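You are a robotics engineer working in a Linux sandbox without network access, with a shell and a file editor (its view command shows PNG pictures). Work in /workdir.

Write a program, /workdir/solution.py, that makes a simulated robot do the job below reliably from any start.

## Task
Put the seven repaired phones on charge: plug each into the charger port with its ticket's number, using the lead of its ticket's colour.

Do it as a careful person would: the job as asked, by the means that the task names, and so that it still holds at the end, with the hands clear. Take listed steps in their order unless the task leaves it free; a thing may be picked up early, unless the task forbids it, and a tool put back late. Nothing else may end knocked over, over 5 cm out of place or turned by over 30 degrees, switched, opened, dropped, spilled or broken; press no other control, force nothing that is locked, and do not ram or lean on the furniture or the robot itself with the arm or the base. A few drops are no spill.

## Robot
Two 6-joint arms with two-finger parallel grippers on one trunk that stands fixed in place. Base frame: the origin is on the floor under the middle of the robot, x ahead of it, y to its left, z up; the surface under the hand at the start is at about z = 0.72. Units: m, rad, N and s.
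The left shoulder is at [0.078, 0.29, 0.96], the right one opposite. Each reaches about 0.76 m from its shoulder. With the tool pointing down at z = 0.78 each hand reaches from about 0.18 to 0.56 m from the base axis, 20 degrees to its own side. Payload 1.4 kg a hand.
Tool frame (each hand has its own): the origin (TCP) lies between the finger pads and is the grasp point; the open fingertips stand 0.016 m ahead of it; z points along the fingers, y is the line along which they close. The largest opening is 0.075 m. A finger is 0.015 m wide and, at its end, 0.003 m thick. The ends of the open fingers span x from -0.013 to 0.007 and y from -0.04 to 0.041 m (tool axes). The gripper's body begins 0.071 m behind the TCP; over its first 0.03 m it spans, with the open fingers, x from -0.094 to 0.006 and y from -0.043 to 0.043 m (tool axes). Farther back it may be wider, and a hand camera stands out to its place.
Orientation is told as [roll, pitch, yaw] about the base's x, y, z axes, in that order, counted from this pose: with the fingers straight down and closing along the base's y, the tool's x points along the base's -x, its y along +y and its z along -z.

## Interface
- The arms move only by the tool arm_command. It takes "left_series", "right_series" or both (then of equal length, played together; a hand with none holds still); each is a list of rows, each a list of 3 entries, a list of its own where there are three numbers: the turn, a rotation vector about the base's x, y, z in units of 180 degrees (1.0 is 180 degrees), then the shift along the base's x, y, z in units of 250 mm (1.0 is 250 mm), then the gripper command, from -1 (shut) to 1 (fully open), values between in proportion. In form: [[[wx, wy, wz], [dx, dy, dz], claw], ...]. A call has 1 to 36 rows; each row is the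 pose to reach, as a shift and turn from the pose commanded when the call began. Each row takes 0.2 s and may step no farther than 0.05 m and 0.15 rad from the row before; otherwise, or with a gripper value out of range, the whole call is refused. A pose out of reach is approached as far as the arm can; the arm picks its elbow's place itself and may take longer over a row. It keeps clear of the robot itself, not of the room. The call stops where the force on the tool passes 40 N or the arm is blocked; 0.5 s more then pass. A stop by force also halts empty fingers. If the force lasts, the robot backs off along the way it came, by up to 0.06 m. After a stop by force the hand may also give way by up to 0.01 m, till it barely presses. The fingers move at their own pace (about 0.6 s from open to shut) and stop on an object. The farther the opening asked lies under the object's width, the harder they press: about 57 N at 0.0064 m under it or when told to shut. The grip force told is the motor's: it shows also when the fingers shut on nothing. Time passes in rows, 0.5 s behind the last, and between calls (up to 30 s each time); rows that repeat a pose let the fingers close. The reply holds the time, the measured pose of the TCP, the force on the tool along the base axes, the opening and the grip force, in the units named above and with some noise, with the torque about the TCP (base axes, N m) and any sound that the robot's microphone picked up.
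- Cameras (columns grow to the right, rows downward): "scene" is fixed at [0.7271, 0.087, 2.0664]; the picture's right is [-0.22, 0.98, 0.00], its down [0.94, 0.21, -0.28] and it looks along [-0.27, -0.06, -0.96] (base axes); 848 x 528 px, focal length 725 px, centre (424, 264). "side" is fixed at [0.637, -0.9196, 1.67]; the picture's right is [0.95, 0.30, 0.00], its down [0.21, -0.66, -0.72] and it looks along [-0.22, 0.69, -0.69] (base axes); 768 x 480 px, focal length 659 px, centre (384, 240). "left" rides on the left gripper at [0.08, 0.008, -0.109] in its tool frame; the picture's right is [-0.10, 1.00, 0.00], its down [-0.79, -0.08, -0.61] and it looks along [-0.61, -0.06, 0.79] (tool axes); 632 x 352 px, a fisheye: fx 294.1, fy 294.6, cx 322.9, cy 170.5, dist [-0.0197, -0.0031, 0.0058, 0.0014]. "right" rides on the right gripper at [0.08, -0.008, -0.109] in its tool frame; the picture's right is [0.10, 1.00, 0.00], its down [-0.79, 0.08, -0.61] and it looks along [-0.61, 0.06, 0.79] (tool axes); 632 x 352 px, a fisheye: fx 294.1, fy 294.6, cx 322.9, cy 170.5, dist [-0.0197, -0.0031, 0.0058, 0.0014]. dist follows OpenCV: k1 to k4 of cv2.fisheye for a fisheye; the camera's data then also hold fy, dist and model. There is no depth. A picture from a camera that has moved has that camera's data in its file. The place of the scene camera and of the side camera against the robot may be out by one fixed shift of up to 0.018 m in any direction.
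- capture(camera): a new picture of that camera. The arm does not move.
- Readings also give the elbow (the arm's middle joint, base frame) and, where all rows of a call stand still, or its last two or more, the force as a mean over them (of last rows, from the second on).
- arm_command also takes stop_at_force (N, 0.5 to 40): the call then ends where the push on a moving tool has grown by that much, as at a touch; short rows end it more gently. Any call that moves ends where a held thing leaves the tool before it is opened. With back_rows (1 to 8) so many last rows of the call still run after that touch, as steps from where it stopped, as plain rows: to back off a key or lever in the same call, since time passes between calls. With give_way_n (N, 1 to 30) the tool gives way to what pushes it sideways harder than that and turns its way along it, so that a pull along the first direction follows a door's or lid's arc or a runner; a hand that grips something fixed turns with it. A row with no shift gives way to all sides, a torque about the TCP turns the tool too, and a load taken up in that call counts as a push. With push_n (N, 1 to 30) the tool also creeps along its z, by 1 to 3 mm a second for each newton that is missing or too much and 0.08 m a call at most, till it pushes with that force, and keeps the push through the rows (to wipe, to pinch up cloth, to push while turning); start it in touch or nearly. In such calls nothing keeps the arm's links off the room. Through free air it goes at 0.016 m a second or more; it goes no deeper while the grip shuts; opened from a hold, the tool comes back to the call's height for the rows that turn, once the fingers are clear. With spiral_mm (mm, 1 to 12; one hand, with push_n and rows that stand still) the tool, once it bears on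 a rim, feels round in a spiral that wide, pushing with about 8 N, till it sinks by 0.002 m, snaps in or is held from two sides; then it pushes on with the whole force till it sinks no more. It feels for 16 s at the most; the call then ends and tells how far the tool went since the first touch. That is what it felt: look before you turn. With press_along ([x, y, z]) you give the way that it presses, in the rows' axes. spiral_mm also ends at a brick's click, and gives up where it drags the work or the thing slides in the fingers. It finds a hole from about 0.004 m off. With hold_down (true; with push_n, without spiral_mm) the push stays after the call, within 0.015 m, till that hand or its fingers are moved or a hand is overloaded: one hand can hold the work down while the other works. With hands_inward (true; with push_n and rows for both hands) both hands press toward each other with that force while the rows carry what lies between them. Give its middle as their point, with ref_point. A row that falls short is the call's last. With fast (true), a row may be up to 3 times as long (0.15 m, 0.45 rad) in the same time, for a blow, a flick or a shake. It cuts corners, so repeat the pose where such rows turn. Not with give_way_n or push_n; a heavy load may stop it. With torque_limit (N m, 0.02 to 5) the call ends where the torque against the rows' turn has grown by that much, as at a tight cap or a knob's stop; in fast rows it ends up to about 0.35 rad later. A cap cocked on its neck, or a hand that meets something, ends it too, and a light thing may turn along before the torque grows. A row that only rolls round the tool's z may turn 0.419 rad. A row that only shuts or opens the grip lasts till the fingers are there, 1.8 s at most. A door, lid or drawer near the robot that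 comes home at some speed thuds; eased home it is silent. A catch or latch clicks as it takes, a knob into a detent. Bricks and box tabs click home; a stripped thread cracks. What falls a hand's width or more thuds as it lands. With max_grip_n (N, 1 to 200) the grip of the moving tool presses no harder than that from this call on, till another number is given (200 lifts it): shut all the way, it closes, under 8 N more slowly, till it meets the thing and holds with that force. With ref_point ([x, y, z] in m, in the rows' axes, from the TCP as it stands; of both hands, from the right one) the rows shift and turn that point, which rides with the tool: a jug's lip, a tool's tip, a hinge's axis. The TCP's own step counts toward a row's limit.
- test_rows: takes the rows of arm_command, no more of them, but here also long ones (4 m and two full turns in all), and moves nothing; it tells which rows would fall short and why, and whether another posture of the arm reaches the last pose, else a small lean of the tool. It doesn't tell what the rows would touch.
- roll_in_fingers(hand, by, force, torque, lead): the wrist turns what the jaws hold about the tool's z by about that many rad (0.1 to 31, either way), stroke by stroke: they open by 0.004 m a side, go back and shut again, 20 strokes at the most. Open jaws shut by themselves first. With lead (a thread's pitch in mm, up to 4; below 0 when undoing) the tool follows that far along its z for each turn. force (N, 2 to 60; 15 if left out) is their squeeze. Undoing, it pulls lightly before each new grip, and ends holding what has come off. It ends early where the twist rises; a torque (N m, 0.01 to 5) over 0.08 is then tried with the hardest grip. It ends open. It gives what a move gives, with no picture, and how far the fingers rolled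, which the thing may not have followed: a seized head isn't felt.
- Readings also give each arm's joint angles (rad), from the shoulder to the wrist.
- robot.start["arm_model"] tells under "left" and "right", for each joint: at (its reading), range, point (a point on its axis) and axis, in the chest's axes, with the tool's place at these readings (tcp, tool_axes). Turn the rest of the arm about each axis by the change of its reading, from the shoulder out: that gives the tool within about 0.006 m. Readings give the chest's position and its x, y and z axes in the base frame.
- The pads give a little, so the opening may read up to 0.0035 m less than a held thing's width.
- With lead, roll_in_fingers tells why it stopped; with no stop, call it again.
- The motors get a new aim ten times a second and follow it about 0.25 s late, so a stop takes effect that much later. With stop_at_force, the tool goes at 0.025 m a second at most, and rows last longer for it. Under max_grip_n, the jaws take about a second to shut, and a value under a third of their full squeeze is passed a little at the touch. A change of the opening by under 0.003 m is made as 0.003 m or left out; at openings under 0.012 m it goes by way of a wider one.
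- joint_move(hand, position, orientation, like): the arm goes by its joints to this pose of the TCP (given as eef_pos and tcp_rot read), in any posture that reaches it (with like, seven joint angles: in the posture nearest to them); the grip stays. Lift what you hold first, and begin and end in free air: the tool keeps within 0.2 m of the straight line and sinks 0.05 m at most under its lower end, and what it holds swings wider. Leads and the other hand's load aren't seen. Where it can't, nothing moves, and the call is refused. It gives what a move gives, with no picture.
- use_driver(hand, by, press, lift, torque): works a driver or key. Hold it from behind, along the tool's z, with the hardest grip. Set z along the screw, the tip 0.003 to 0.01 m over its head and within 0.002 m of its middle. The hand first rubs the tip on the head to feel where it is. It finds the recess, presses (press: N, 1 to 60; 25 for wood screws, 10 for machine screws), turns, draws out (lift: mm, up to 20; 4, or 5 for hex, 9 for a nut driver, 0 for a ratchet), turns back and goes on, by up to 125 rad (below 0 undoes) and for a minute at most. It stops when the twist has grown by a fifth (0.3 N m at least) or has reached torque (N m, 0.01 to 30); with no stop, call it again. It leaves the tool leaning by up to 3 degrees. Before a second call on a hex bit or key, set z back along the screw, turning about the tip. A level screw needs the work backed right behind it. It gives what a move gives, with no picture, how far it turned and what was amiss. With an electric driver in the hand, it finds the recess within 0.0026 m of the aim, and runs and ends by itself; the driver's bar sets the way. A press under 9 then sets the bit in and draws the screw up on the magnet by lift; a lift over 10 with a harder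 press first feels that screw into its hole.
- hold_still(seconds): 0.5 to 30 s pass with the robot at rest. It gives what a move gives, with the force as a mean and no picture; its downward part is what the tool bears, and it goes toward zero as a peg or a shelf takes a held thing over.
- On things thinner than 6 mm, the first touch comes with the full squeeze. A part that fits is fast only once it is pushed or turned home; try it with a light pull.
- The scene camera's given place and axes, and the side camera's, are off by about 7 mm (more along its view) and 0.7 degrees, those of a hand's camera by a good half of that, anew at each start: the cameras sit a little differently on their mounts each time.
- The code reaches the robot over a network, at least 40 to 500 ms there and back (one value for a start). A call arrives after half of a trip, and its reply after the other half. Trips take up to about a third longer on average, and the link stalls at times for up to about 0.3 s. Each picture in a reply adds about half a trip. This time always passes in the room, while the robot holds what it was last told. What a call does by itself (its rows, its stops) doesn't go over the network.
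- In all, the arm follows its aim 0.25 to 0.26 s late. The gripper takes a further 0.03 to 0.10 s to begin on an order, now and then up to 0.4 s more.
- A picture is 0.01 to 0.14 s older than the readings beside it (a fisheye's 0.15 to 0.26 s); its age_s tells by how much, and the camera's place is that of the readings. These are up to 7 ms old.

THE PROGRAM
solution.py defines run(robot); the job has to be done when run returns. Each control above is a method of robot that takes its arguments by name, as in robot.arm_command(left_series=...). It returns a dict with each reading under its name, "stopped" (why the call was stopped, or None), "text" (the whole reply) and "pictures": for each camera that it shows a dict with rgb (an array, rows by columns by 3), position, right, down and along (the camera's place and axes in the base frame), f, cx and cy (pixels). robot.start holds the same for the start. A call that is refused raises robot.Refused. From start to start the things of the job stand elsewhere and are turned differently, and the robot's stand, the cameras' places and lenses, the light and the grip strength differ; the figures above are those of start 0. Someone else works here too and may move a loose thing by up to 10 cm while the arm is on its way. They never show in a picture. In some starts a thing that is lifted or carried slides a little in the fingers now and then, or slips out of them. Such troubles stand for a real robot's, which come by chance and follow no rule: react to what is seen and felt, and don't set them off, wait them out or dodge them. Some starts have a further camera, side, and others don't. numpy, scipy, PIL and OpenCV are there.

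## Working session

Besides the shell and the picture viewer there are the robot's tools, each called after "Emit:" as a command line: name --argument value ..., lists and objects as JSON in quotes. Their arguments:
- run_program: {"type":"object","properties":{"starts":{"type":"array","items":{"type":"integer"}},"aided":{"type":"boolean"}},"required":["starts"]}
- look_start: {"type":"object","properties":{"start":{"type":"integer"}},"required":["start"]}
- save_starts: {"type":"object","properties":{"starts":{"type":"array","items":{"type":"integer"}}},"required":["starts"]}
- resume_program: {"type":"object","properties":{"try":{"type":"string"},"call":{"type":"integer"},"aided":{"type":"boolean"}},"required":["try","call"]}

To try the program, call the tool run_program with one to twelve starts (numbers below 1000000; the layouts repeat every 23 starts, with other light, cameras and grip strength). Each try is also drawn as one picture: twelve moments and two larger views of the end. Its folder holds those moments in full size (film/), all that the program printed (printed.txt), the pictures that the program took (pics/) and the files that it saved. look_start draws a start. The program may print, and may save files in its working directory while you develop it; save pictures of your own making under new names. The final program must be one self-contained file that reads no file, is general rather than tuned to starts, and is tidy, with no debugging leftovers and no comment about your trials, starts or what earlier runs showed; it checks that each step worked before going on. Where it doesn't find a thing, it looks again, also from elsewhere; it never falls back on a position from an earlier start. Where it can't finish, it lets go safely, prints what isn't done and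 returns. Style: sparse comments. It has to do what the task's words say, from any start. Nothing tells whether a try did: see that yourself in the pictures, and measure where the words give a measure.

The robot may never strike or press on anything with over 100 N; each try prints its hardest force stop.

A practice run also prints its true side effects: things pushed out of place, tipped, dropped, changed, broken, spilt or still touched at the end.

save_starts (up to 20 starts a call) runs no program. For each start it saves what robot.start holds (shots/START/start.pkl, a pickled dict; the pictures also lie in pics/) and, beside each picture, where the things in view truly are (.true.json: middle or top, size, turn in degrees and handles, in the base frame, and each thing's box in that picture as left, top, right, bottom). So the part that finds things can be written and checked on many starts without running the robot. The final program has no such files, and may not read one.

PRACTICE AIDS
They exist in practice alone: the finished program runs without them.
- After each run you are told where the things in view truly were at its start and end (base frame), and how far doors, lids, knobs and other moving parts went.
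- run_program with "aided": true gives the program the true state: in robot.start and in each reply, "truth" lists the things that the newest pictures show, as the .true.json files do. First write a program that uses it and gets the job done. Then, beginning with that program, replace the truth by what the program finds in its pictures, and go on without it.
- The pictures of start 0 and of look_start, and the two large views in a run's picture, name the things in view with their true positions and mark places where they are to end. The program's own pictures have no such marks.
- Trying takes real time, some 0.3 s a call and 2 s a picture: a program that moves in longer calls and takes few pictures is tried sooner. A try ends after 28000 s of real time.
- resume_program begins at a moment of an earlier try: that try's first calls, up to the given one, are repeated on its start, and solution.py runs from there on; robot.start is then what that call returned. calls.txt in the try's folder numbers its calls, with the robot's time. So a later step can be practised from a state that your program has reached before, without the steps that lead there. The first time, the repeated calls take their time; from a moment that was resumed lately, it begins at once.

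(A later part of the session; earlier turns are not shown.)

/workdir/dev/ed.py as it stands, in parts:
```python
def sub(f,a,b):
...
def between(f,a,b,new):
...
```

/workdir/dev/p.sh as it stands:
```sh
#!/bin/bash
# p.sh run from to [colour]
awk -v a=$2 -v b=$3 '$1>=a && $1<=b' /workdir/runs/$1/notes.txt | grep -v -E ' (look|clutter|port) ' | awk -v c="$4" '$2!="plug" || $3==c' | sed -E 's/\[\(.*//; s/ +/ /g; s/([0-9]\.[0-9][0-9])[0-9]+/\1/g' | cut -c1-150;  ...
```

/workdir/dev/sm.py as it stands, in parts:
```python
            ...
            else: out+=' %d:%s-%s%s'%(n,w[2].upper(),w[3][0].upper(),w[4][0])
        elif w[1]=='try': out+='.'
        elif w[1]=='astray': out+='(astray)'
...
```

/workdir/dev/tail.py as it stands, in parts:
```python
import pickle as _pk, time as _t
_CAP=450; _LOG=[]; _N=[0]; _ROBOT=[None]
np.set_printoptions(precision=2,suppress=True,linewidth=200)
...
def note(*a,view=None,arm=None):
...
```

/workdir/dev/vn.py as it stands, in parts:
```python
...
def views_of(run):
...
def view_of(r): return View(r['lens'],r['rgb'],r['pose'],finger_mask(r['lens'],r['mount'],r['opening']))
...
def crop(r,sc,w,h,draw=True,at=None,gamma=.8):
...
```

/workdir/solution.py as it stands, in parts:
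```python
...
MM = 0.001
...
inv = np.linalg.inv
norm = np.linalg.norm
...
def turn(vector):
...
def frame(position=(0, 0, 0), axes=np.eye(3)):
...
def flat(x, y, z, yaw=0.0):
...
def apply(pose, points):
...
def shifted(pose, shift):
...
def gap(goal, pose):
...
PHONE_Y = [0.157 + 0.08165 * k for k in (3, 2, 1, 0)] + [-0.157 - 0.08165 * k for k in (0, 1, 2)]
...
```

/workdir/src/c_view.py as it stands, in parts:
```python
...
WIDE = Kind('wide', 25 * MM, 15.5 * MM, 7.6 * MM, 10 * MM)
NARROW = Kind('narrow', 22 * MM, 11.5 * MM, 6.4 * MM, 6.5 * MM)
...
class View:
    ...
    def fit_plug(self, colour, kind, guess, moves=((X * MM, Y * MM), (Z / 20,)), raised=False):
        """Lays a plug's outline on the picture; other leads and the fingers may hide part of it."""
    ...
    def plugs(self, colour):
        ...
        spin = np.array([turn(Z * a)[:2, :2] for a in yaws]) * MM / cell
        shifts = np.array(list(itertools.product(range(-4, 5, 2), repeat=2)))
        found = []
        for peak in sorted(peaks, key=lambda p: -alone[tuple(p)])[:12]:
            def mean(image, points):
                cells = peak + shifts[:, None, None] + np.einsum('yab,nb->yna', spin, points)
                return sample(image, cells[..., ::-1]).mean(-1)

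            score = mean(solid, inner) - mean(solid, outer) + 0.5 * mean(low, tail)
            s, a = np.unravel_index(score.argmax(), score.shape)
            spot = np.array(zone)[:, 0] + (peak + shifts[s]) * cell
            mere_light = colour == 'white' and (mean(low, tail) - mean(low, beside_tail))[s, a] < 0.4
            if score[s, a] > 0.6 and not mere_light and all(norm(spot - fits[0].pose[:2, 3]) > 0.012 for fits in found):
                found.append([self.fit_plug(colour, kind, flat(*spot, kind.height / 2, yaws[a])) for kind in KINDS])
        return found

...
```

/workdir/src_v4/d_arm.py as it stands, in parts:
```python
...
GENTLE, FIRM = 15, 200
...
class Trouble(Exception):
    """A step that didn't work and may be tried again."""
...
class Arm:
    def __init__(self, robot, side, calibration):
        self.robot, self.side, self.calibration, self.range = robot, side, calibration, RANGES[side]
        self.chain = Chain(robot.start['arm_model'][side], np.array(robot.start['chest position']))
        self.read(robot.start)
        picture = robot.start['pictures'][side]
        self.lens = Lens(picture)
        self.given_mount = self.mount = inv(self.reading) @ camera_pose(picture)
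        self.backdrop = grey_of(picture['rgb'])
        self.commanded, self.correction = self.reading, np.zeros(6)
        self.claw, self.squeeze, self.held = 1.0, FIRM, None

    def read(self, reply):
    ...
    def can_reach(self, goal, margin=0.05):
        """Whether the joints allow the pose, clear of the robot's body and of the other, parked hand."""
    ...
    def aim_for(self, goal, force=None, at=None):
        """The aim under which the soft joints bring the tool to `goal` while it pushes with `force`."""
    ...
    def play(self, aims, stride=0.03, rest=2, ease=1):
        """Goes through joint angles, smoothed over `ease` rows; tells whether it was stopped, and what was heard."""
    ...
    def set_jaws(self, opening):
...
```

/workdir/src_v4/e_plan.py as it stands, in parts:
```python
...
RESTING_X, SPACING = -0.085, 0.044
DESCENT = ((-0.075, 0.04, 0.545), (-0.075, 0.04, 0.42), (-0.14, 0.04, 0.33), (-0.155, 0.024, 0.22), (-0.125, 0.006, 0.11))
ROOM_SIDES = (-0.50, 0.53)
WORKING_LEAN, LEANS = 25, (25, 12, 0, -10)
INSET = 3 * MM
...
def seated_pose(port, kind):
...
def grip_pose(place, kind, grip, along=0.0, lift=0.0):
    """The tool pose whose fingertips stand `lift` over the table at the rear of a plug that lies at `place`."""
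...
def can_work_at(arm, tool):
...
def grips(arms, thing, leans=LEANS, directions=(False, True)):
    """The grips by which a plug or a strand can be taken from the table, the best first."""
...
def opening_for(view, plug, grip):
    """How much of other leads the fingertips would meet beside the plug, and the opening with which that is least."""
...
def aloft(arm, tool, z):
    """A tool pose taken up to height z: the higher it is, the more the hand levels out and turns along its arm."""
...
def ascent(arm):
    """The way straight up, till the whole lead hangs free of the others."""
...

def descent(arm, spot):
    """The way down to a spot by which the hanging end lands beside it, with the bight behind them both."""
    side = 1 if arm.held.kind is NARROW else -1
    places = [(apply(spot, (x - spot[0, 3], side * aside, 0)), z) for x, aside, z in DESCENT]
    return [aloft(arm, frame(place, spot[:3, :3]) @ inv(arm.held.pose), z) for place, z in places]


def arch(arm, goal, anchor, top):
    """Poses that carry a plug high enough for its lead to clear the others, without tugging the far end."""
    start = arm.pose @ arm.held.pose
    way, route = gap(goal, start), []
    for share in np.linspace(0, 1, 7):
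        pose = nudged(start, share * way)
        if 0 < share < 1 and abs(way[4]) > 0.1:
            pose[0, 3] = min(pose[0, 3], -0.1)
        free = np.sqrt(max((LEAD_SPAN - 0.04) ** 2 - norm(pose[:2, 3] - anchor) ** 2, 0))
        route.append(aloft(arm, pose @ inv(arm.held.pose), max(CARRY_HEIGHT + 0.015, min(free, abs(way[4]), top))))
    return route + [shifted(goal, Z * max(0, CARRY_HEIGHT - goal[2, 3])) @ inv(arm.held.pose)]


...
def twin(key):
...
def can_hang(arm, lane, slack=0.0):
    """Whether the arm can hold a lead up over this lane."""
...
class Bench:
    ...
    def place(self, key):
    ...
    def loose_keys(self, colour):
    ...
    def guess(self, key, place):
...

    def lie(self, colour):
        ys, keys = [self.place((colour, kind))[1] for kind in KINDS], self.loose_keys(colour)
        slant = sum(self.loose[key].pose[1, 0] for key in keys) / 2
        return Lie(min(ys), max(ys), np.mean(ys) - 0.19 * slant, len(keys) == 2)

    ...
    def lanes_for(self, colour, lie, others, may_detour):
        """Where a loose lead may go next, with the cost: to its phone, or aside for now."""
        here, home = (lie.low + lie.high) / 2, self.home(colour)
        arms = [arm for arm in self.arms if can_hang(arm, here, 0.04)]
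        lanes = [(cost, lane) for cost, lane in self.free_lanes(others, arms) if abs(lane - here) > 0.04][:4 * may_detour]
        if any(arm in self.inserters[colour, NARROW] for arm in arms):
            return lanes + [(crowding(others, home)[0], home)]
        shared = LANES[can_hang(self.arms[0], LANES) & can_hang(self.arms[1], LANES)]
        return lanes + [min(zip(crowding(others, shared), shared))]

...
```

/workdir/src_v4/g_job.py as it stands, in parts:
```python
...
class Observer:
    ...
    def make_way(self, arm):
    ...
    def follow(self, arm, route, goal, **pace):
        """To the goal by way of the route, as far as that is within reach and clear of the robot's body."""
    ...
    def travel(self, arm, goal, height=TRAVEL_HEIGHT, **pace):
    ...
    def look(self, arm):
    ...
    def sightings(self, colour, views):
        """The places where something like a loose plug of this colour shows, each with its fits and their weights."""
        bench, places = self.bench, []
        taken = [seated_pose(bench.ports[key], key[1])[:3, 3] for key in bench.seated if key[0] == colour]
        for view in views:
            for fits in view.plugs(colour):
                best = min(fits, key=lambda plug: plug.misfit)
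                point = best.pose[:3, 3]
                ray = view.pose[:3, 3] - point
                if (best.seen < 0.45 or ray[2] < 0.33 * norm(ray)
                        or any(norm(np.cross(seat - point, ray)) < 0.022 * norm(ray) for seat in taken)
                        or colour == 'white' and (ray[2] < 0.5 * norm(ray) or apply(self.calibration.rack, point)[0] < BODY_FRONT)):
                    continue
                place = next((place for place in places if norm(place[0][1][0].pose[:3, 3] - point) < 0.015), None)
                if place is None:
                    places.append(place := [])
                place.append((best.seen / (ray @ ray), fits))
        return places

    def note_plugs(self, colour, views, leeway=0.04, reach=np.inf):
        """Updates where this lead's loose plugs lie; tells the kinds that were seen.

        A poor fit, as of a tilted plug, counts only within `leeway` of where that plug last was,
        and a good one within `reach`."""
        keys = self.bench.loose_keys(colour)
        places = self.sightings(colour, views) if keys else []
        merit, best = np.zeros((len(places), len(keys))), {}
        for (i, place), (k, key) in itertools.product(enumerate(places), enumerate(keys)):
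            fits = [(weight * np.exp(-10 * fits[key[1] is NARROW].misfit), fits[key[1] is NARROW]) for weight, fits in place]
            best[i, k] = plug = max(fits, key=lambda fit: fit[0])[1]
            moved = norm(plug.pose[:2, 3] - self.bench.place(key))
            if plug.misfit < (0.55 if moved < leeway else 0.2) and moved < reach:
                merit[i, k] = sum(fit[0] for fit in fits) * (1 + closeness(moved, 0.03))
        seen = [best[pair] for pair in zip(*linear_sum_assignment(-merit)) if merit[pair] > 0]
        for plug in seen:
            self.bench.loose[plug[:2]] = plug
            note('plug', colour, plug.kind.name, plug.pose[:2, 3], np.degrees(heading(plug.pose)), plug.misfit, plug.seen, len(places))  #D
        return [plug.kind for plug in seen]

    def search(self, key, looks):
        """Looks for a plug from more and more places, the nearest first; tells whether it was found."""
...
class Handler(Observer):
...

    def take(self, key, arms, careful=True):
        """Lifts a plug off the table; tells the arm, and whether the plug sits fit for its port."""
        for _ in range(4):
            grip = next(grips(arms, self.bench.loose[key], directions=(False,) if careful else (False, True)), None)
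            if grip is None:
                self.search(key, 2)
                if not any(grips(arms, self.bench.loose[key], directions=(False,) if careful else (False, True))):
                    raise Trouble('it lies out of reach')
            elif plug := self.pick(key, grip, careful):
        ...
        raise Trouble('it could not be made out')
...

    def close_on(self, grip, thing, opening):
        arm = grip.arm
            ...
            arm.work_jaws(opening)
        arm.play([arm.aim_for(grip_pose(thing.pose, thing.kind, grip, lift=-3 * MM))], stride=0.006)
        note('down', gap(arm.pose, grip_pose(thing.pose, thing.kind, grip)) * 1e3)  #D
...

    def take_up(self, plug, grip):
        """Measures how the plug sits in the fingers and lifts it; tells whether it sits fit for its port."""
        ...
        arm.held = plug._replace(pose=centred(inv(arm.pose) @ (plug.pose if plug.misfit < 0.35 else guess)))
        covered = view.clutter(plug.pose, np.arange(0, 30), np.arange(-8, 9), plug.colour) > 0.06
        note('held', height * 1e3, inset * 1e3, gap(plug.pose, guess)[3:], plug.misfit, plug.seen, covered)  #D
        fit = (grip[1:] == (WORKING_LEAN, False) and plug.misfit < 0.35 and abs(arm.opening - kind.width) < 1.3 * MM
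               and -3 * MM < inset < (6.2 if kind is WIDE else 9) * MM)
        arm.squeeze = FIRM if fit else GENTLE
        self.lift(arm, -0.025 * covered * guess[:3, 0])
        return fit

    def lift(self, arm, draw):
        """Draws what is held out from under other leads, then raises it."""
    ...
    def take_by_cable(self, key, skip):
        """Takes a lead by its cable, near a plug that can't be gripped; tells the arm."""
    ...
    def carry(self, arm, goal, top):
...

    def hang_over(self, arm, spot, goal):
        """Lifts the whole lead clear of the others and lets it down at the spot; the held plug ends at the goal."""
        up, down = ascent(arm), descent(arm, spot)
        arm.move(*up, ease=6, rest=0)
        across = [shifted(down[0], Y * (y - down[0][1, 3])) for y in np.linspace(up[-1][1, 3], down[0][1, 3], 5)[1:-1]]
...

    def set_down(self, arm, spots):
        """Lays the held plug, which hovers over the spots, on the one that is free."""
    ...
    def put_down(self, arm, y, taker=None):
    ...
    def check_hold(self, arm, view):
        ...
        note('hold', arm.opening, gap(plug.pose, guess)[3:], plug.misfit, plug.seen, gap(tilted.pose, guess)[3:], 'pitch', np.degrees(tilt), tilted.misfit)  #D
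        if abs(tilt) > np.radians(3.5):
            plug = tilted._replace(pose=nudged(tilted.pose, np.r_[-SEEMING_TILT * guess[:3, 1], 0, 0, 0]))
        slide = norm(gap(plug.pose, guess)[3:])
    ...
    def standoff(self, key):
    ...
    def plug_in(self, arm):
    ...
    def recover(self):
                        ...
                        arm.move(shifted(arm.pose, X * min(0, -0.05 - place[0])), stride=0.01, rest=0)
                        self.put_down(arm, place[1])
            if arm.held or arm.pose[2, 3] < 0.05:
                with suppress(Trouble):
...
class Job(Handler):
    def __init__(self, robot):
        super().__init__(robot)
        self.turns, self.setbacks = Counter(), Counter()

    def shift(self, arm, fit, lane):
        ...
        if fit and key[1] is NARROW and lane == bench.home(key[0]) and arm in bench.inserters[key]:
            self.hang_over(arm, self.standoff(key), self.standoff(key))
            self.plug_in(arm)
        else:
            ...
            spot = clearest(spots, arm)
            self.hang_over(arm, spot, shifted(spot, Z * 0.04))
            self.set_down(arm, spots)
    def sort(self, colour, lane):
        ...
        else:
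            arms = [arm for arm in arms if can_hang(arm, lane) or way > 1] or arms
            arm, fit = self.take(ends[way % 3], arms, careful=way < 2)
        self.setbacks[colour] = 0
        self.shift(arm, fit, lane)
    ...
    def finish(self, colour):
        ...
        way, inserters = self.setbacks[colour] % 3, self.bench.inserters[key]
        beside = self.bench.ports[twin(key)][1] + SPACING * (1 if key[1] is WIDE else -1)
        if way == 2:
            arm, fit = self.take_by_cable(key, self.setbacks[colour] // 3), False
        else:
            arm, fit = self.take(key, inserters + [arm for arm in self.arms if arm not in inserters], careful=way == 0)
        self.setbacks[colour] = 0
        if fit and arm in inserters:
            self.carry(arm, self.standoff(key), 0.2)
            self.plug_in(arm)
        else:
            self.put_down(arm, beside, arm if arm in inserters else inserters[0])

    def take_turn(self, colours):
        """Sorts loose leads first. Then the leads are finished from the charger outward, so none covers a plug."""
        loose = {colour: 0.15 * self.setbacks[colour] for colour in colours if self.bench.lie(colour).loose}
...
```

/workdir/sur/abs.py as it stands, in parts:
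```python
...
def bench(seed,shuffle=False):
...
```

```bash
cd /workdir; cat > /tmp/e2.py <<'EOF'
exec(open('/workdir/dev/ed.py').read())
sub('c_view.py','''score = mean(solid, inner) - mean(solid, outer) + 0.5 * mean(low, tail)
            s, a = np.unravel_index(score.argmax(), score.shape)''','''score = mean(solid, inner) - mean(solid, outer) + 0.5 * mean(low, tail)
            s, a = np.unravel_index((score + 0.08 * np.cos(yaws)).argmax(), score.shape)''')
sub('d_arm.py','''        self.claw, self.squeeze, self.held = 1.0, FIRM, None
''','''        self.claw, self.squeeze, self.held, self.overreach = 1.0, FIRM, None, 1 * MM
''')
sub('e_plan.py','''DESCENT = ((-0.075, 0.04, 0.545), (-0.075, 0.04, 0.42), (-0.14, 0.04, 0.33), (-0.155, 0.024, 0.22), (-0.125, 0.006, 0.11))
''','''DESCENT = ((-0.075, 1, 0.545), (-0.075, 1, 0.42), (-0.14, 1, 0.33), (-0.155, 0.6, 0.22), (-0.125, 0.15, 0.11))
ASIDE = {NARROW: 0.056, WIDE: -0.044}
''')
between('e_plan.py','def descent(arm, spot):','def arch(','''def descent(arm, spot, aside):
    """The way down to a spot by which the hanging end lands beside it, with the bight behind them both."""
    places = [(apply(spot, (x - spot[0, 3], share * aside, 0)), z) for x, share, z in DESCENT]
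    return [aloft(arm, frame(place, spot[:3, :3]) @ inv(arm.held.pose), z) for place, z in places]


''')
sub('e_plan.py','''    def lie(self, colour):''','''    def beside(self, key):
        """The clear lane for a plug whose twin is seated."""
        return self.ports[twin(key)][1] + SPACING * np.sign(ASIDE[twin(key)[1]])

    def lie(self, colour):''')
sub('e_plan.py','''        if any(arm in self.inserters[colour, NARROW] for arm in arms):
''','''        if len(arms) == 2 or any(arm in self.inserters[colour, NARROW] and can_hang(arm, home) for arm in arms):
''')
# observer
sub('g_job.py','''        taken = [seated_pose(bench.ports[key], key[1])[:3, 3] for key in bench.seated if key[0] == colour]
''','''        taken = [seated_pose(bench.ports[key], key[1])[:3, 3] for key in bench.seated if key[0] == colour]
        taken += [(arm.pose @ arm.held.pose)[:3, 3] for arm in self.arms if arm.held]
''')
sub('g_job.py','''        keys = self.bench.loose_keys(colour)
        places =''','''        keys = [key for key in self.bench.loose_keys(colour) if not any(arm.held and arm.held[:2] == key for arm in self.arms)]
        places =''')
between('g_job.py','    def take(self, key, arms, careful=True):','    def close_on(','''    def take(self, key, arms, careful):
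        """Lifts a plug off the table; tells the arm, whether the plug sits fit for its port and whether a lead crossed it."""
        options = lambda: grips(arms, self.bench.loose[key], directions=(False,) if careful else (False, True))
        for _ in range(4):
            grip = next(options(), None)
            if grip is None:
                self.search(key, 2)
                if not any(options()):
                    raise Trouble('it lies out of reach')
            elif found := self.approach(key, grip):
                view, plug, crossed = found
                clutter, opening = opening_for(view, plug, grip)
                if careful and clutter > 0.1:
                    raise Trouble('a lead lies in the way')
                self.close_on(grip, plug, opening)
                if not 4.6 * MM < grip.arm.opening < WIDE.width + 0.8 * MM:
                    raise Trouble('the fingers did not close on it alone')
                return grip.arm, self.take_up(plug, grip, crossed), crossed
        raise Trouble('it could not be made out')

    def approach(self, key, grip):
        """Brings the open fingers over a plug and looks at it closely; tells nothing if it doesn't lie as planned."""
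        (colour, kind), arm = key, grip.arm
        note('== pick', colour, kind.name, arm.side, grip.lean, grip.backwards, True)  #D
        planned = self.bench.loose[key].pose
        self.make_way(arm)
        arm.set_jaws(kind.width + 14 * MM)
        hovers = [grip_pose(planned, kind, grip, along, 0.05) for along in (-0.03, -0.015, 0)]
        self.travel(arm, next(filter(arm.can_reach, hovers), hovers[-1]))
        overview = self.look(arm)
        if kind not in self.note_plugs(colour, [overview], reach=0.15):
            if not self.search(key, 4):
                raise Trouble('it was not found')
            return None
        pose = self.bench.loose[key].pose
        pose = pose @ flat(0, 0, 0, np.pi * (pose[:3, 0] @ planned[:3, 0] < -0.85))
        change = gap(pose, planned)
        if norm(change[3:]) > 0.035 or abs(change[2]) > 0.5 or not can_work_at(arm, grip_pose(pose, kind, grip)):
            return None
        self.travel(arm, grip_pose(pose, kind, grip, lift=0.018), 0.05)
        view = self.look(arm)
        plug, reverse = (view.fit_plug(colour, kind, pose @ flat(0, 0, 0, yaw)) for yaw in (0, np.pi))
        crossed = max(view.crossed(plug), overview.crossed(self.bench.loose[key]))
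        note('close', plug.misfit, reverse.misfit, plug.seen, 'crossed', crossed)  #D
        if plug.misfit > min(0.55, 1.5 * reverse.misfit + 0.02):
            self.bench.loose[key] = min(plug, reverse, key=lambda fit: fit.misfit)
            return None
        return view, plug, crossed > 30

''')
sub('g_job.py','''arm.play([arm.aim_for(grip_pose(thing.pose, thing.kind, grip, lift=-3 * MM))], stride=0.006)''',
'''arm.play([arm.aim_for(grip_pose(thing.pose, thing.kind, grip, -arm.overreach, -3 * MM))], stride=0.006)''')
sub('g_job.py','def take_up(self, plug, grip):','def take_up(self, plug, grip, crossed):')
sub('g_job.py','''        covered = view.clutter(plug.pose, np.arange(0, 30), np.arange(-8, 9), plug.colour) > 0.06
        note('held', height * 1e3, inset * 1e3, gap(plug.pose, guess)[3:], plug.misfit, plug.seen, covered)  #D
        fit = (grip[1:] == (WORKING_LEAN, False) and plug.misfit < 0.35 and abs(arm.opening - kind.width) < 1.3 * MM
               and -3 * MM < inset < (6.2 if kind is WIDE else 9) * MM)
        arm.squeeze = FIRM if fit else GENTLE
        self.lift(arm, -0.025 * covered * guess[:3, 0])
''','''        note('held', height * 1e3, inset * 1e3, gap(plug.pose, guess)[3:], plug.misfit, plug.seen, arm.overreach * 1e3)  #D
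        square = grip[1:] == (WORKING_LEAN, False) and plug.misfit < 0.35 and abs(arm.opening - kind.width) < 1.3 * MM
        arm.overreach = np.clip(arm.overreach + 0.5 * square * (inset - INSET), -2 * MM, 5 * MM)
        fit = square and -3 * MM < inset < (6.2 if kind is WIDE else 9) * MM
        arm.squeeze = FIRM if fit and not crossed else GENTLE
        self.lift(arm, -0.035 * crossed * guess[:3, 0])
        arm.squeeze = FIRM if fit else GENTLE
''')
sub('g_job.py','''    def hang_over(self, arm, spot, goal):
        """Lifts the whole lead clear of the others and lets it down at the spot; the held plug ends at the goal."""
        up, down = ascent(arm), descent(arm, spot)
''','''    def hang_over(self, arm, spot, aside, goal):
        """Lifts the whole lead clear of the others and lets it down at the spot; the held plug ends at the goal."""
        up, down = ascent(arm), descent(arm, spot, aside)
''')
sub('g_job.py','''    def set_down(self, arm, spots):''','''    def hang_at_phone(self, arm):
        """Lets the lead down at its phone, and again if its wide plug lands where a narrow end will run over it."""
        key, aside = arm.held[:2], ASIDE[NARROW]
        spot = self.standoff(key)
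        room = min([0.12] + [y - spot[1, 3] for y in PHONE_Y if y > spot[1, 3] + 0.01])
        lookouts = [frame((x, spot[1, 3], 0.06), turn(Y * 0.26)) for x in (-0.085, -0.07, -0.055)]
        lookout = next((pose for pose in lookouts if arm.can_reach(pose @ inv(arm.held.pose))), lookouts[-1])
        for _ in range(3):
            self.hang_over(arm, spot, aside, lookout)
            if arm.opening < 0.4 * MM:
                raise Trouble('it left the fingers')
            if self.note_plugs(key[0], [self.look(arm)]):
                ends = apply(self.bench.loose[twin(key)].pose, np.outer([-0.012, 0.02], X))[:, 1] - spot[1, 3]
                note('landed', ends, aside)  #D
                if ends.min() > 0.016 and ends.max() < room - 0.02:
                    break
                aside = np.clip(aside + 0.5 * (SPACING - ends.mean()), 0.035, 0.08)
        self.follow(arm, [shifted(spot, Z * 0.015 - X * 0.01) @ inv(arm.held.pose)], spot @ inv(arm.held.pose), stride=0.015)

    def set_down(self, arm, spots):''')
sub('g_job.py','''        if abs(tilt) > np.radians(3.5):
            plug = tilted''','''        if held.colour == 'white':
            tilt = max(tilt, 0)
        if abs(tilt) > np.radians(3.5):
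            plug = tilted''')
sub('g_job.py','''                        self.put_down(arm, place[1])
''','''                        self.put_down(arm, self.bench.beside(held[:2]) if twin(held[:2]) in self.bench.seated else place[1])
''')
sub('g_job.py','self.turns, self.setbacks = Counter(), Counter()','self.turns, self.setbacks, self.relaid = Counter(), Counter(), Counter()')
sub('g_job.py','''            self.hang_over(arm, self.standoff(key), self.standoff(key))
''','''            self.hang_at_phone(arm)
''')
sub('g_job.py','self.hang_over(arm, spot, shifted(spot, Z * 0.04))','self.hang_over(arm, spot, ASIDE[key[1]], shifted(spot, Z * 0.04))')
sub('g_job.py','''            arms = [arm for arm in arms if can_hang(arm, lane) or way > 1] or arms
            arm, fit = self.take(ends[way % 3], arms, careful=way < 2)
''','''            key, movers = ends[way % 3], [arm for arm in arms if can_hang(arm, lane)]
            arm, fit, _ = self.take(key, movers if any(grips(movers, bench.loose[key])) else arms, careful=way < 2)
''')
sub('g_job.py','''        beside = self.bench.ports[twin(key)][1] + SPACING * (1 if key[1] is WIDE else -1)
        if way == 2:
            arm, fit = self.take_by_cable(key, self.setbacks[colour] // 3), False
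        else:
            arm, fit = self.take(key, inserters + [arm for arm in self.arms if arm not in inserters], careful=way == 0)
        self.setbacks[colour] = 0
        if fit and arm in inserters:
            self.carry(arm, self.standoff(key), 0.2)
            self.plug_in(arm)
        else:
            self.put_down(arm, beside, arm if arm in inserters else inserters[0])
''','''        if way == 2:
            arm, fit, crossed = self.take_by_cable(key, self.setbacks[colour] // 3), False, False
        else:
            arm, fit, crossed = self.take(key, inserters + [arm for arm in self.arms if arm not in inserters], way == 0)
        self.setbacks[colour] = 0
        # A lead that crossed the plug may be caught in the grip, and would drag its phone along.
        if fit and arm in inserters and (not crossed or self.relaid[colour] > 2):
            self.carry(arm, self.standoff(key), 0.2)
            self.plug_in(arm)
        else:
            self.relaid[colour] += 1
            self.put_down(arm, self.bench.beside(key), arm if arm in inserters else inserters[0])
''')
EOF
python3 /tmp/e2.py; sed -i 's/_CAP=450/_CAP=560/' dev/tail.py; dev/build.sh; python3 - <<'EOF'
import re
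s=open('/workdir/dev/sm.py').read()
s=s.replace("        elif w[1]=='try':","        elif w[1]=='landed': v=re.findall(r'-?\\d+\\.?\\d*',l[l.index('['):l.index(']')]); out+='[%d]'%((float(v[0])+float(v[1]))/2)\n        elif w[1]=='close': out+='X'*(float(w[-1])>30)\n        elif w[1]=='try':")
open('/workdir/dev/sm.py','w').write(s)
EOF
python3 -m pyflakes solution.py 2>/dev/null | head
```

```text
(no output)
```

Emit:
run_program --starts '[28,30,31,32]'

```text
start 28: the program ran to its end; ended at 1285 s after 560 calls; force stops 1, the hardest at 40 N; side effects: none; picture: runs/024_start28/film.png
truly, at the start (base frame, m): green lead middle [0.233, 0.157, 0.722]; wide green plug middle [0.354, 0.2, 0.724], turned -81.0 degrees; narrow green plug middle [0.362, 0.153, 0.723], turned -81.0 degrees; red lead middle [0.233, 0.454, 0.722]; wide red plug middle [0.361, 0.446, 0.724], turned -104.0 degrees; narrow red plug middle [0.35, 0.4, 0.723], turned -104.0 degrees; white lead middle [0.278, -0.059, 0.722]; wide white plug middle [0.387, 0.011, 0.724], turned -68.0 degrees; narrow white plug middle [0.405, -0.033, 0.723], turned -68.0 degrees; purple lead middle [0.294, -0.245, 0.723]; wide purple plug middle [0.416, -0.207, 0.724], turned -84.0 degrees; narrow purple plug middle [0.424, -0.255, 0.723], turned -84.0 degrees; yellow lead middle [0.274, -0.161, 0.723]; wide yellow plug middle [0.394, -0.098, 0.724], turned -72.0 degrees; narrow yellow plug middle [0.397, -0.149, 0.723], turned -73.0 degrees; blue lead middle [0.31, 0.309, 0.722]
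truly, at the end (base frame, m): green lead middle [0.343, 0.377, 0.726]; wide green plug middle [0.326, 0.489, 0.725], turned -34.0 degrees; narrow green plug middle [0.479, 0.44, 0.746], turned -90.0 degrees; red lead middle [0.315, 0.376, 0.728]; wide red plug middle [0.393, 0.415, 0.724], turned -94.0 degrees; narrow red plug middle [0.479, 0.358, 0.746], turned -90.0 degrees; white lead middle [0.379, 0.185, 0.734]; wide white plug middle [0.478, 0.093, 0.753], turned -90.0 degrees; narrow white plug middle [0.479, 0.276, 0.746], turned -90.0 degrees; purple lead middle [0.379, 0.099, 0.735]; wide purple plug middle [0.479, 0.009, 0.753], turned -90.0 degrees; narrow purple plug middle [0.479, 0.194, 0.746], turned -90.0 degrees; yellow lead middle [0.376, -0.041, 0.733]; wide yellow plug middle [0.479, 0.037, 0.753], turned 90.0 degrees; narrow yellow plug middle [0.478, -0.118, 0.745], turned 86.0 degrees; blue lead middle [0.356, -0.129, 0.732]
call cap
real 1602 s

start 30: the program ran to its end; ended at 1322 s after 560 calls; force stops 0; side effects: none; picture: runs/024_start30/film.png
truly, at the start (base frame, m): green lead middle [0.36, 0.05, 0.722]; wide green plug middle [0.482, 0.093, 0.724], turned -82.0 degrees; narrow green plug middle [0.49, 0.045, 0.723], turned -82.0 degrees; red lead middle [0.358, 0.295, 0.722]; wide red plug middle [0.485, 0.277, 0.724], turned -109.0 degrees; narrow red plug middle [0.47, 0.232, 0.723], turned -109.0 degrees; white lead middle [0.376, -0.251, 0.724]; wide white plug middle [0.473, -0.166, 0.724], turned -57.0 degrees; narrow white plug middle [0.498, -0.207, 0.723], turned -58.0 degrees; purple lead middle [0.369, -0.386, 0.724]; wide purple plug middle [0.485, -0.434, 0.724], turned -123.0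 degrees; narrow purple plug middle [0.464, -0.478, 0.723], turned -121.0 degrees; yellow lead middle [0.344, -0.365, 0.724]; wide yellow plug middle [0.458, -0.309, 0.724], turned -78.0 degrees; narrow yellow plug middle [0.475, -0.354, 0.724], turned -77.0 degrees; blue lead middle [0.294, 0.13, 0.722]
truly, at the end (base frame, m): green lead middle [0.309, 0.29, 0.724]; wide green plug middle [0.406, 0.289, 0.724], turned -107.0 degrees; narrow green plug middle [0.455, 0.29, 0.725], turned -90.0 degrees; red lead middle [0.367, 0.215, 0.726]; wide red plug middle [0.442, 0.242, 0.724], turned -109.0 degrees; narrow red plug middle [0.529, 0.208, 0.746], turned -90.0 degrees; white lead middle [0.315, 0.126, 0.723]; wide white plug middle [0.421, 0.162, 0.724], turned -90.0 degrees; narrow white plug middle [0.457, 0.126, 0.723], turned -88.0 degrees; purple lead middle [0.401, -0.309, 0.722]; wide purple plug middle [0.468, -0.425, 0.724], turned -163.0 degrees; narrow purple plug middle [0.409, -0.435, 0.723], turned -154.0 degrees; yellow lead middle [0.369, -0.28, 0.728]; wide yellow plug middle [0.442, -0.231, 0.725], turned -94.0 degrees; narrow yellow plug middle [0.529, -0.27, 0.746], turned -90.0 degrees; blue lead middle [0.332, -0.355, 0.725]
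call cap
real 1578 s

start 31: the program ran to its end; ended at 1049 s after 417 calls; force stops 0; side effects: none; picture: runs/024_start31/film.png
truly, at the start (base frame, m): green lead middle [0.288, 0.057, 0.723]; wide green plug middle [0.383, 0.138, 0.724], turned -69.0 degrees; narrow green plug middle [0.414, 0.097, 0.724], turned -60.0 degrees; red lead middle [0.279, 0.42, 0.722]; wide red plug middle [0.406, 0.397, 0.724], turned -111.0 degrees; narrow red plug middle [0.389, 0.352, 0.723], turned -111.0 degrees; white lead middle [0.344, -0.088, 0.722]; wide white plug middle [0.469, -0.059, 0.724], turned -88.0 degrees; narrow white plug middle [0.471, -0.107, 0.723], turned -88.0 degrees; purple lead middle [0.336, -0.37, 0.722]; wide purple plug middle [0.446, -0.302, 0.724], turned -69.0 degrees; narrow purple plug middle [0.463, -0.347, 0.723], turned -69.0 degrees; yellow lead middle [0.348, -0.236, 0.722]; wide yellow plug middle [0.449, -0.156, 0.724], turned -62.0 degrees; narrow yellow plug middle [0.471, -0.198, 0.723], turned -62.0 degrees; blue lead middle [0.331, 0.278, 0.722]
truly, at the end (base frame, m): green lead middle [0.443, 0.23, 0.746]; wide green plug middle [0.529, 0.071, 0.753], turned -90.0 degrees; narrow green plug middle [0.529, 0.39, 0.746], turned -90.0 degrees; red lead middle [0.446, 0.16, 0.748]; wide red plug middle [0.529, 0.015, 0.753], turned -90.0 degrees; narrow red plug middle [0.529, 0.308, 0.746], turned -90.0 degrees; white lead middle [0.429, 0.135, 0.734]; wide white plug middle [0.528, 0.043, 0.753], turned -90.0 degrees; narrow white plug middle [0.529, 0.226, 0.746], turned -90.0 degrees; purple lead middle [0.429, 0.049, 0.735]; wide purple plug middle [0.528, -0.041, 0.753], turned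 -90.0 degrees; narrow purple plug middle [0.529, 0.144, 0.746], turned -90.0 degrees; yellow lead middle [0.406, -0.095, 0.732]; wide yellow plug middle [0.528, -0.013, 0.753], turned -90.0 degrees; narrow yellow plug middle [0.529, -0.17, 0.746], turned -90.0 degrees; blue lead middle [0.406, -0.18, 0.733]
real 1436 s

start 32: the program ran to its end; ended at 1354 s after 560 calls; force stops 1, the hardest at 40 N; side effects: charge blue lead c is still touched; charge orange lead is still touched; picture: runs/024_start32/film.png
truly, at the start (base frame, m): green lead middle [0.234, 0.104, 0.723]; wide green plug middle [0.342, 0.154, 0.725], turned -90.0 degrees; narrow green plug middle [0.371, 0.108, 0.724], turned -76.0 degrees; red lead middle [0.185, 0.407, 0.722]; wide red plug middle [0.314, 0.407, 0.724], turned -101.0 degrees; narrow red plug middle [0.305, 0.359, 0.723], turned -101.0 degrees; white lead middle [0.255, -0.158, 0.722]; wide white plug middle [0.361, -0.085, 0.724], turned -67.0 degrees; narrow white plug middle [0.38, -0.129, 0.723], turned -67.0 degrees; purple lead middle [0.253, -0.28, 0.723]; wide purple plug middle [0.379, -0.251, 0.724], turned -86.0 degrees; narrow purple plug middle [0.38, -0.299, 0.723], turned -90.0 degrees; yellow lead middle [0.239, -0.227, 0.724]; wide yellow plug middle [0.364, -0.174, 0.724], turned -72.0 degrees; narrow yellow plug middle [0.361, -0.222, 0.723], turned -81.0 degrees; blue lead middle [0.24, 0.183, 0.723]
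truly, at the end (base frame, m): green lead middle [0.341, 0.23, 0.746]; wide green plug middle [0.428, 0.071, 0.753], turned -90.0 degrees; narrow green plug middle [0.429, 0.39, 0.746], turned -90.0 degrees; red lead middle [0.346, 0.16, 0.747]; wide red plug middle [0.428, 0.015, 0.753], turned -90.0 degrees; narrow red plug middle [0.429, 0.308, 0.746], turned -90.0 degrees; white lead middle [0.329, 0.135, 0.733]; wide white plug middle [0.428, 0.043, 0.753], turned -90.0 degrees; narrow white plug middle [0.429, 0.226, 0.746], turned -90.0 degrees; purple lead middle [0.339, 0.03, 0.736]; wide purple plug middle [0.428, -0.041, 0.753], turned -91.0 degrees; narrow purple plug middle [0.429, 0.144, 0.746], turned -90.0 degrees; yellow lead middle [0.318, -0.095, 0.732]; wide yellow plug middle [0.428, -0.013, 0.753], turned -90.0 degrees; narrow yellow plug middle [0.429, -0.171, 0.746], turned -90.0 degrees; blue lead middle [0.301, -0.176, 0.735]
call cap
real 1760 s
```

```bash
cd /workdir; python3 dev/sm.py runs/024_*
```

```text
# runs/024_start28 | 18 O@-40 nl>-8,2 | 36 O@-40 nr nr nr nr!UNCLEAR | 88 P@-40 nr>-8,-42 | 106 Y@-14 nr nr[89][21].+ | 136 O@-27 wr wr wr wr!UNCLEAR | 159 O@-27 162:CABLE-On>-12,-29 | 177 B@4 nl>-8,2 | 196 R@34 nl[11][41].+ | 219 G@42 nl[18].+ | 242 W@26 nl[28].+ | 266 P@-7 nr>-8,-9 | 284 P@18 nl[63][32].+ | 312 O@-30 nr[33].+ | 332 B@-22 nr[109][-7][21].+ | 359 Y wl wrX>-8,-11 | 378 Y wl>-8,-11 | 393 Y wl wl!WAY | 401 Y wl.+ | 419 P wl.+ | 437 B wr wr.+ | 457 W wl(STOP463  the force on the tool passed ).+ | 475 O wr.+ | 493 R wlX!WAY | 500 R wlX>-8,36 | 514 R wlX>-10,37 | 528 R wlX>-10,37 | 542 R wlX!SLID>-9,37 | 559 R wl END 559
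# runs/024_start30 | 24 R@34 nl[12][23].+ | 50 G@42 nl>-8,40 | 68 W@12 nr>-8,10 | 87 Y@-14 nr[38].+ | 110 B@-22 nr>-5,-24 | 129 G@42 nl>-8,40 | 146 G@42 nl>-8,40 | 163 G@42 nl>-8,40 | 180 G@42 nl>-8,40 | 197 G@42 nl>-8,40 | 214 G@42 nl>-8,40 | 231 G@42 nl>-8,40 | 248 G@42 nl>-8,40 | 265 G@42 nl>-8,40 | 282 G@42 nl>-8,40 | 299 G@42 nl>-8,40 | 316 G@42 nl>-8,40 | 333 G@42 nl>-8,40 | 350 G@42 nl>-8,40 | 367 G@42 nl>-8,40 | 384 G@42 nl>-8,40 | 401 G@42 nl>-8,40 | 418 G@42 nl>-8,40 | 435 G@42 nl>-8,40 | 452 G@42 nl>-8,40 | 469 G@42 nl>-8,40 | 486 G@42 nl>-8,40 | 503 G@42 nl>-8,40 | 520 W@26 nl>-8,24 | 538 W@26 nl>-8,24 | 555 W@26 nl END 560
# runs/024_start31 | 18 R@34 nl[15][45].+ | 44 G@42 nl[21].+ | 67 B@12 nl>-13,11 | 84 W@26 nl[27].+ | 108 Y@-14 nr[73].+ | 130 B@-22 nr[68][14][38].......+ | 170 P@-3 nr>-5,-5 | 187 O@-30 nr[75][16][23].+ | 217 P@18 nl[68][-9][22].+ | 244 Y wr.+ | 262 P wl!WAY | 269 P wl>-8,18 | 284 P wl....+ | 307 B wr wr.+ | 327 W wl.+ | 346 O wr.+ | 364 R wl wl.+ | 384 G wl wl.+ END 416
# runs/024_start32 | 18 R@34 nlL12>-8,32 | 36 R@34 nl[34].+ | 58 G@42 nl[18].+ | 81 B@-40 nrX!WAY | 88 B@-40 wl>-8,28 | 106 B@13 nl>-8,11 | 123 W@26 nr>-8,-8 | 141 W@26 nl[31].+ | 166 Y@-14 nr[25].+ | 189 P@-4 nr>-8,-6 | 205 B@-22 nrX[45].+ | 229 O@-30 nrL-10X>-8,-35 | 248 P@18 nl[69][30].+ | 273 O@-30 nr[15][26].+ | 297 Y wr wr.+ | 318 P wr!WAY | 324 P wr.+ | 345 B wr wrX>-8,-19 | 362 B wr wrX>-8,-19 | 378 B wrX!ALONE | 386 B wrX!ALONE | 394 B 396:CABLE-Bw<pop>>-8,-22 | 407 B wr wr.+ | 426 W wl.+ | 445 O wrL12>-8,-28 | 460 O wr(STOP465  the force on the tool passed ).+ | 477 R wl!WAY | 484 R wl.+ | 501 G wl.+ 527:UNSEATED-Bn | 538 B nr nrX!WAY | 549 B nrX END 560
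```

```bash
cd /workdir; dev/p.sh 024_start30 50 68 green; dev/p.sh 024_start30 110 162 green | grep -E 'held|width|down|close'; dev/p.sh 024_start30 520 560 white| grep -E 'held|width|down|close'; grep -h ' held ' runs/024_start{28,31,32}/notes.txt | awk '{printf "%s/%s ", $4, $NF}'; python3 dev/vn.py v/a.png 3 4 130 110 runs/024_start30 57 135 152 526 runs/024_start30 57n 135n 152n 526n
```

```text
50 plug green wide [-58.4 205. ]mm 6.64 0.05 1 2
50 plug green narrow [-50.3 157.6]mm 5.29 0.05 1 2
50 #### turn green 0.42 0 
50 == pick green narrow left 25 False True
52 plug green wide [-58.6 205.2]mm 9.62 0.05 0.99 2
52 plug green narrow [-50.6 158.2]mm 7.31 0.04 0.99 2
54 close 0.07 0.18 0.99 crossed 0
55 down [-0.83 -2.18 -0.74 -1.45 -1.56 -0.33]
56 width 11.2
57 held -0.06 2.15 [-0. -0. 0.]mm 0.56 0.82 2.32
62 put [-85. 402.]mm 0
68 #### turn white 0.12 0 
68 == pick white narrow right 25 False True

114 close 0.02 0.14 0.99 crossed 0
115 down [12.76 -7.31 -1. 1.36 3.07 1.36]
116 width 11.2
117 held 0.12 4.18 [-0.3 0. 0. ]mm 0.39 0.80 0.62
133 close 0.05 0.16 0.99 crossed 0
134 down [-2.14 -6.97 0.45 0.39 -0.66 0.27]
135 width 11.2
136 held 0.26 5.84 [-1.5 -0.1 0. ]mm 0.44 0.83 2.32
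150 close 0.05 0.16 0.99 crossed 0
151 down [-5.95 -0.01 3.42 -0.6 -0.19 0.42]
152 width 11.2
153 held 0.27 3.49 [-0.5 0. 0. ]mm 0.39 0.82 2.32
524 close 0.39 0.39 0.99 crossed 0
525 down [ -0.47 -11.14 -3.24 -0.7 -1.93 0.54]
526 width 11.2
527 held 0.59 1.23 [1. 0. 0.]mm 0.60 0.82 2.32
542 close 0.22 0.24 0.99 crossed 0
543 down [-0.84 -3.96 3.17 -0.39 -0.98 -0.19]
544 width 11.2
545 held 0.21 3.04 [0.7 0. 0. ]mm 0.46 0.82 2.32
559 close 0.24 0.28 0.99 crossed 0
560 down [-2.2 -2.2 7.31 -0.4 -0.01 0.18]
3.739/1 6.189/1 2.568/2.594 7.118/1.369 3.778/3.429 4.52/3.818 0.9416/4.577 2.349/2.378 2.723/3.548 5.772/2.053 2.965/3.439 5.87/3.421 -3.794/3.41 3.864/0.01279 4.881/0.4449 0.0512/4.856 1.969/1.385 2.883/3.382 5.915/0.8698 5.362/2.327 3.249/3.508 2.588/3.633 5.759/1 2.576/2.379 5.584/2.168 0.1011/3.46 3.162/1 0.9568/1.081 3.903/0.05958 3.67/0.511 3.091/2.01 5.39/0.8457 6.424/2.056 1.774/3.768 5.012/2.041 1.744/3.155 1.88/3.047 2.19/2.527 3.557/2.121 2.584/1 0.7202/1 3.458/-0.1399 2.273/0.08895 2.255/-0.2747 2.199/1 1.406/-0.647 6.296/0.5993 2.754/2.247 1.58/2.124 3.003/1.414 5.622/-1.444 4.25/1.414 3.86/2.039 2.054/2.469 3.552/1.996 6.299/2.272 3.814/3.921 1.048/-0.1333 1.808/4.329 2.34/4.329 5.441/-1.11 2.114/0.1108 0.7526/3.999 
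```

View /workdir/v/a.png

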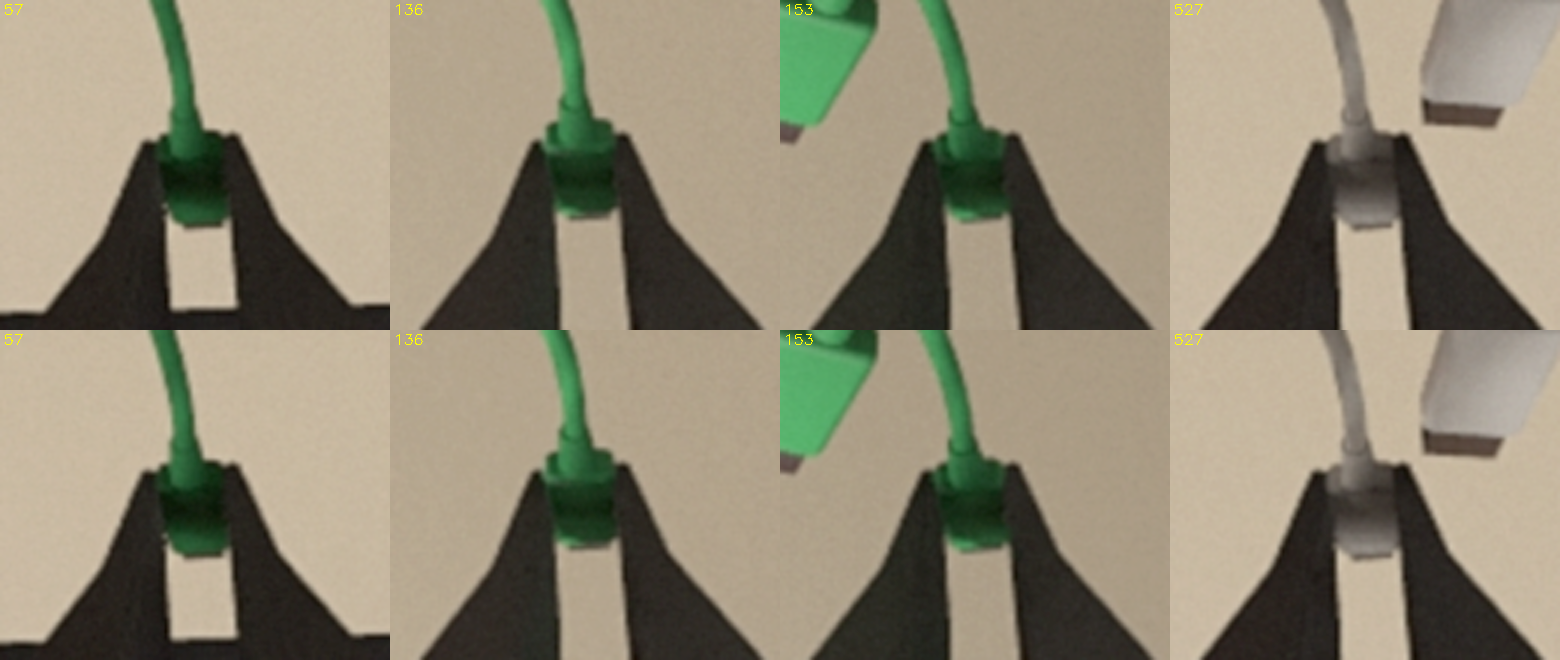

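```bash
cd /workdir; cat > dev/shr.py <<'EOF'
# shr.py colour scale w h run calls : picture, share and pale
exec(open('/workdir/dev/vn.py').read().split("if __name__")[0])
c,sc,w,h=sys.argv[1],float(sys.argv[2]),int(sys.argv[3]),int(sys.argv[4]); rows=[[],[],[]]
for a in sys.argv[5:]:
    if a.startswith('runs'): V=views_of(a); continue
    r=V[min(V,key=lambda k:abs(k-.1-int(a)))]; v=view_of(r)
    for row,im in zip(rows,(r['rgb'],v.share[c],v.pale)):
        if im.ndim==2: im=np.dstack([(255*im.clip(0,1)).astype(np.uint8)]*3)
        row.append(crop(dict(r,rgb=im),sc,w,h,False,gamma=1))
cv2.imwrite('v/a.png',np.vstack([np.hstack(r) for r in rows]))
EOF
python3 dev/shr.py white 1.5 200 170 runs/024_start30 522 524 527 540 542
```

```text
(no output)
```

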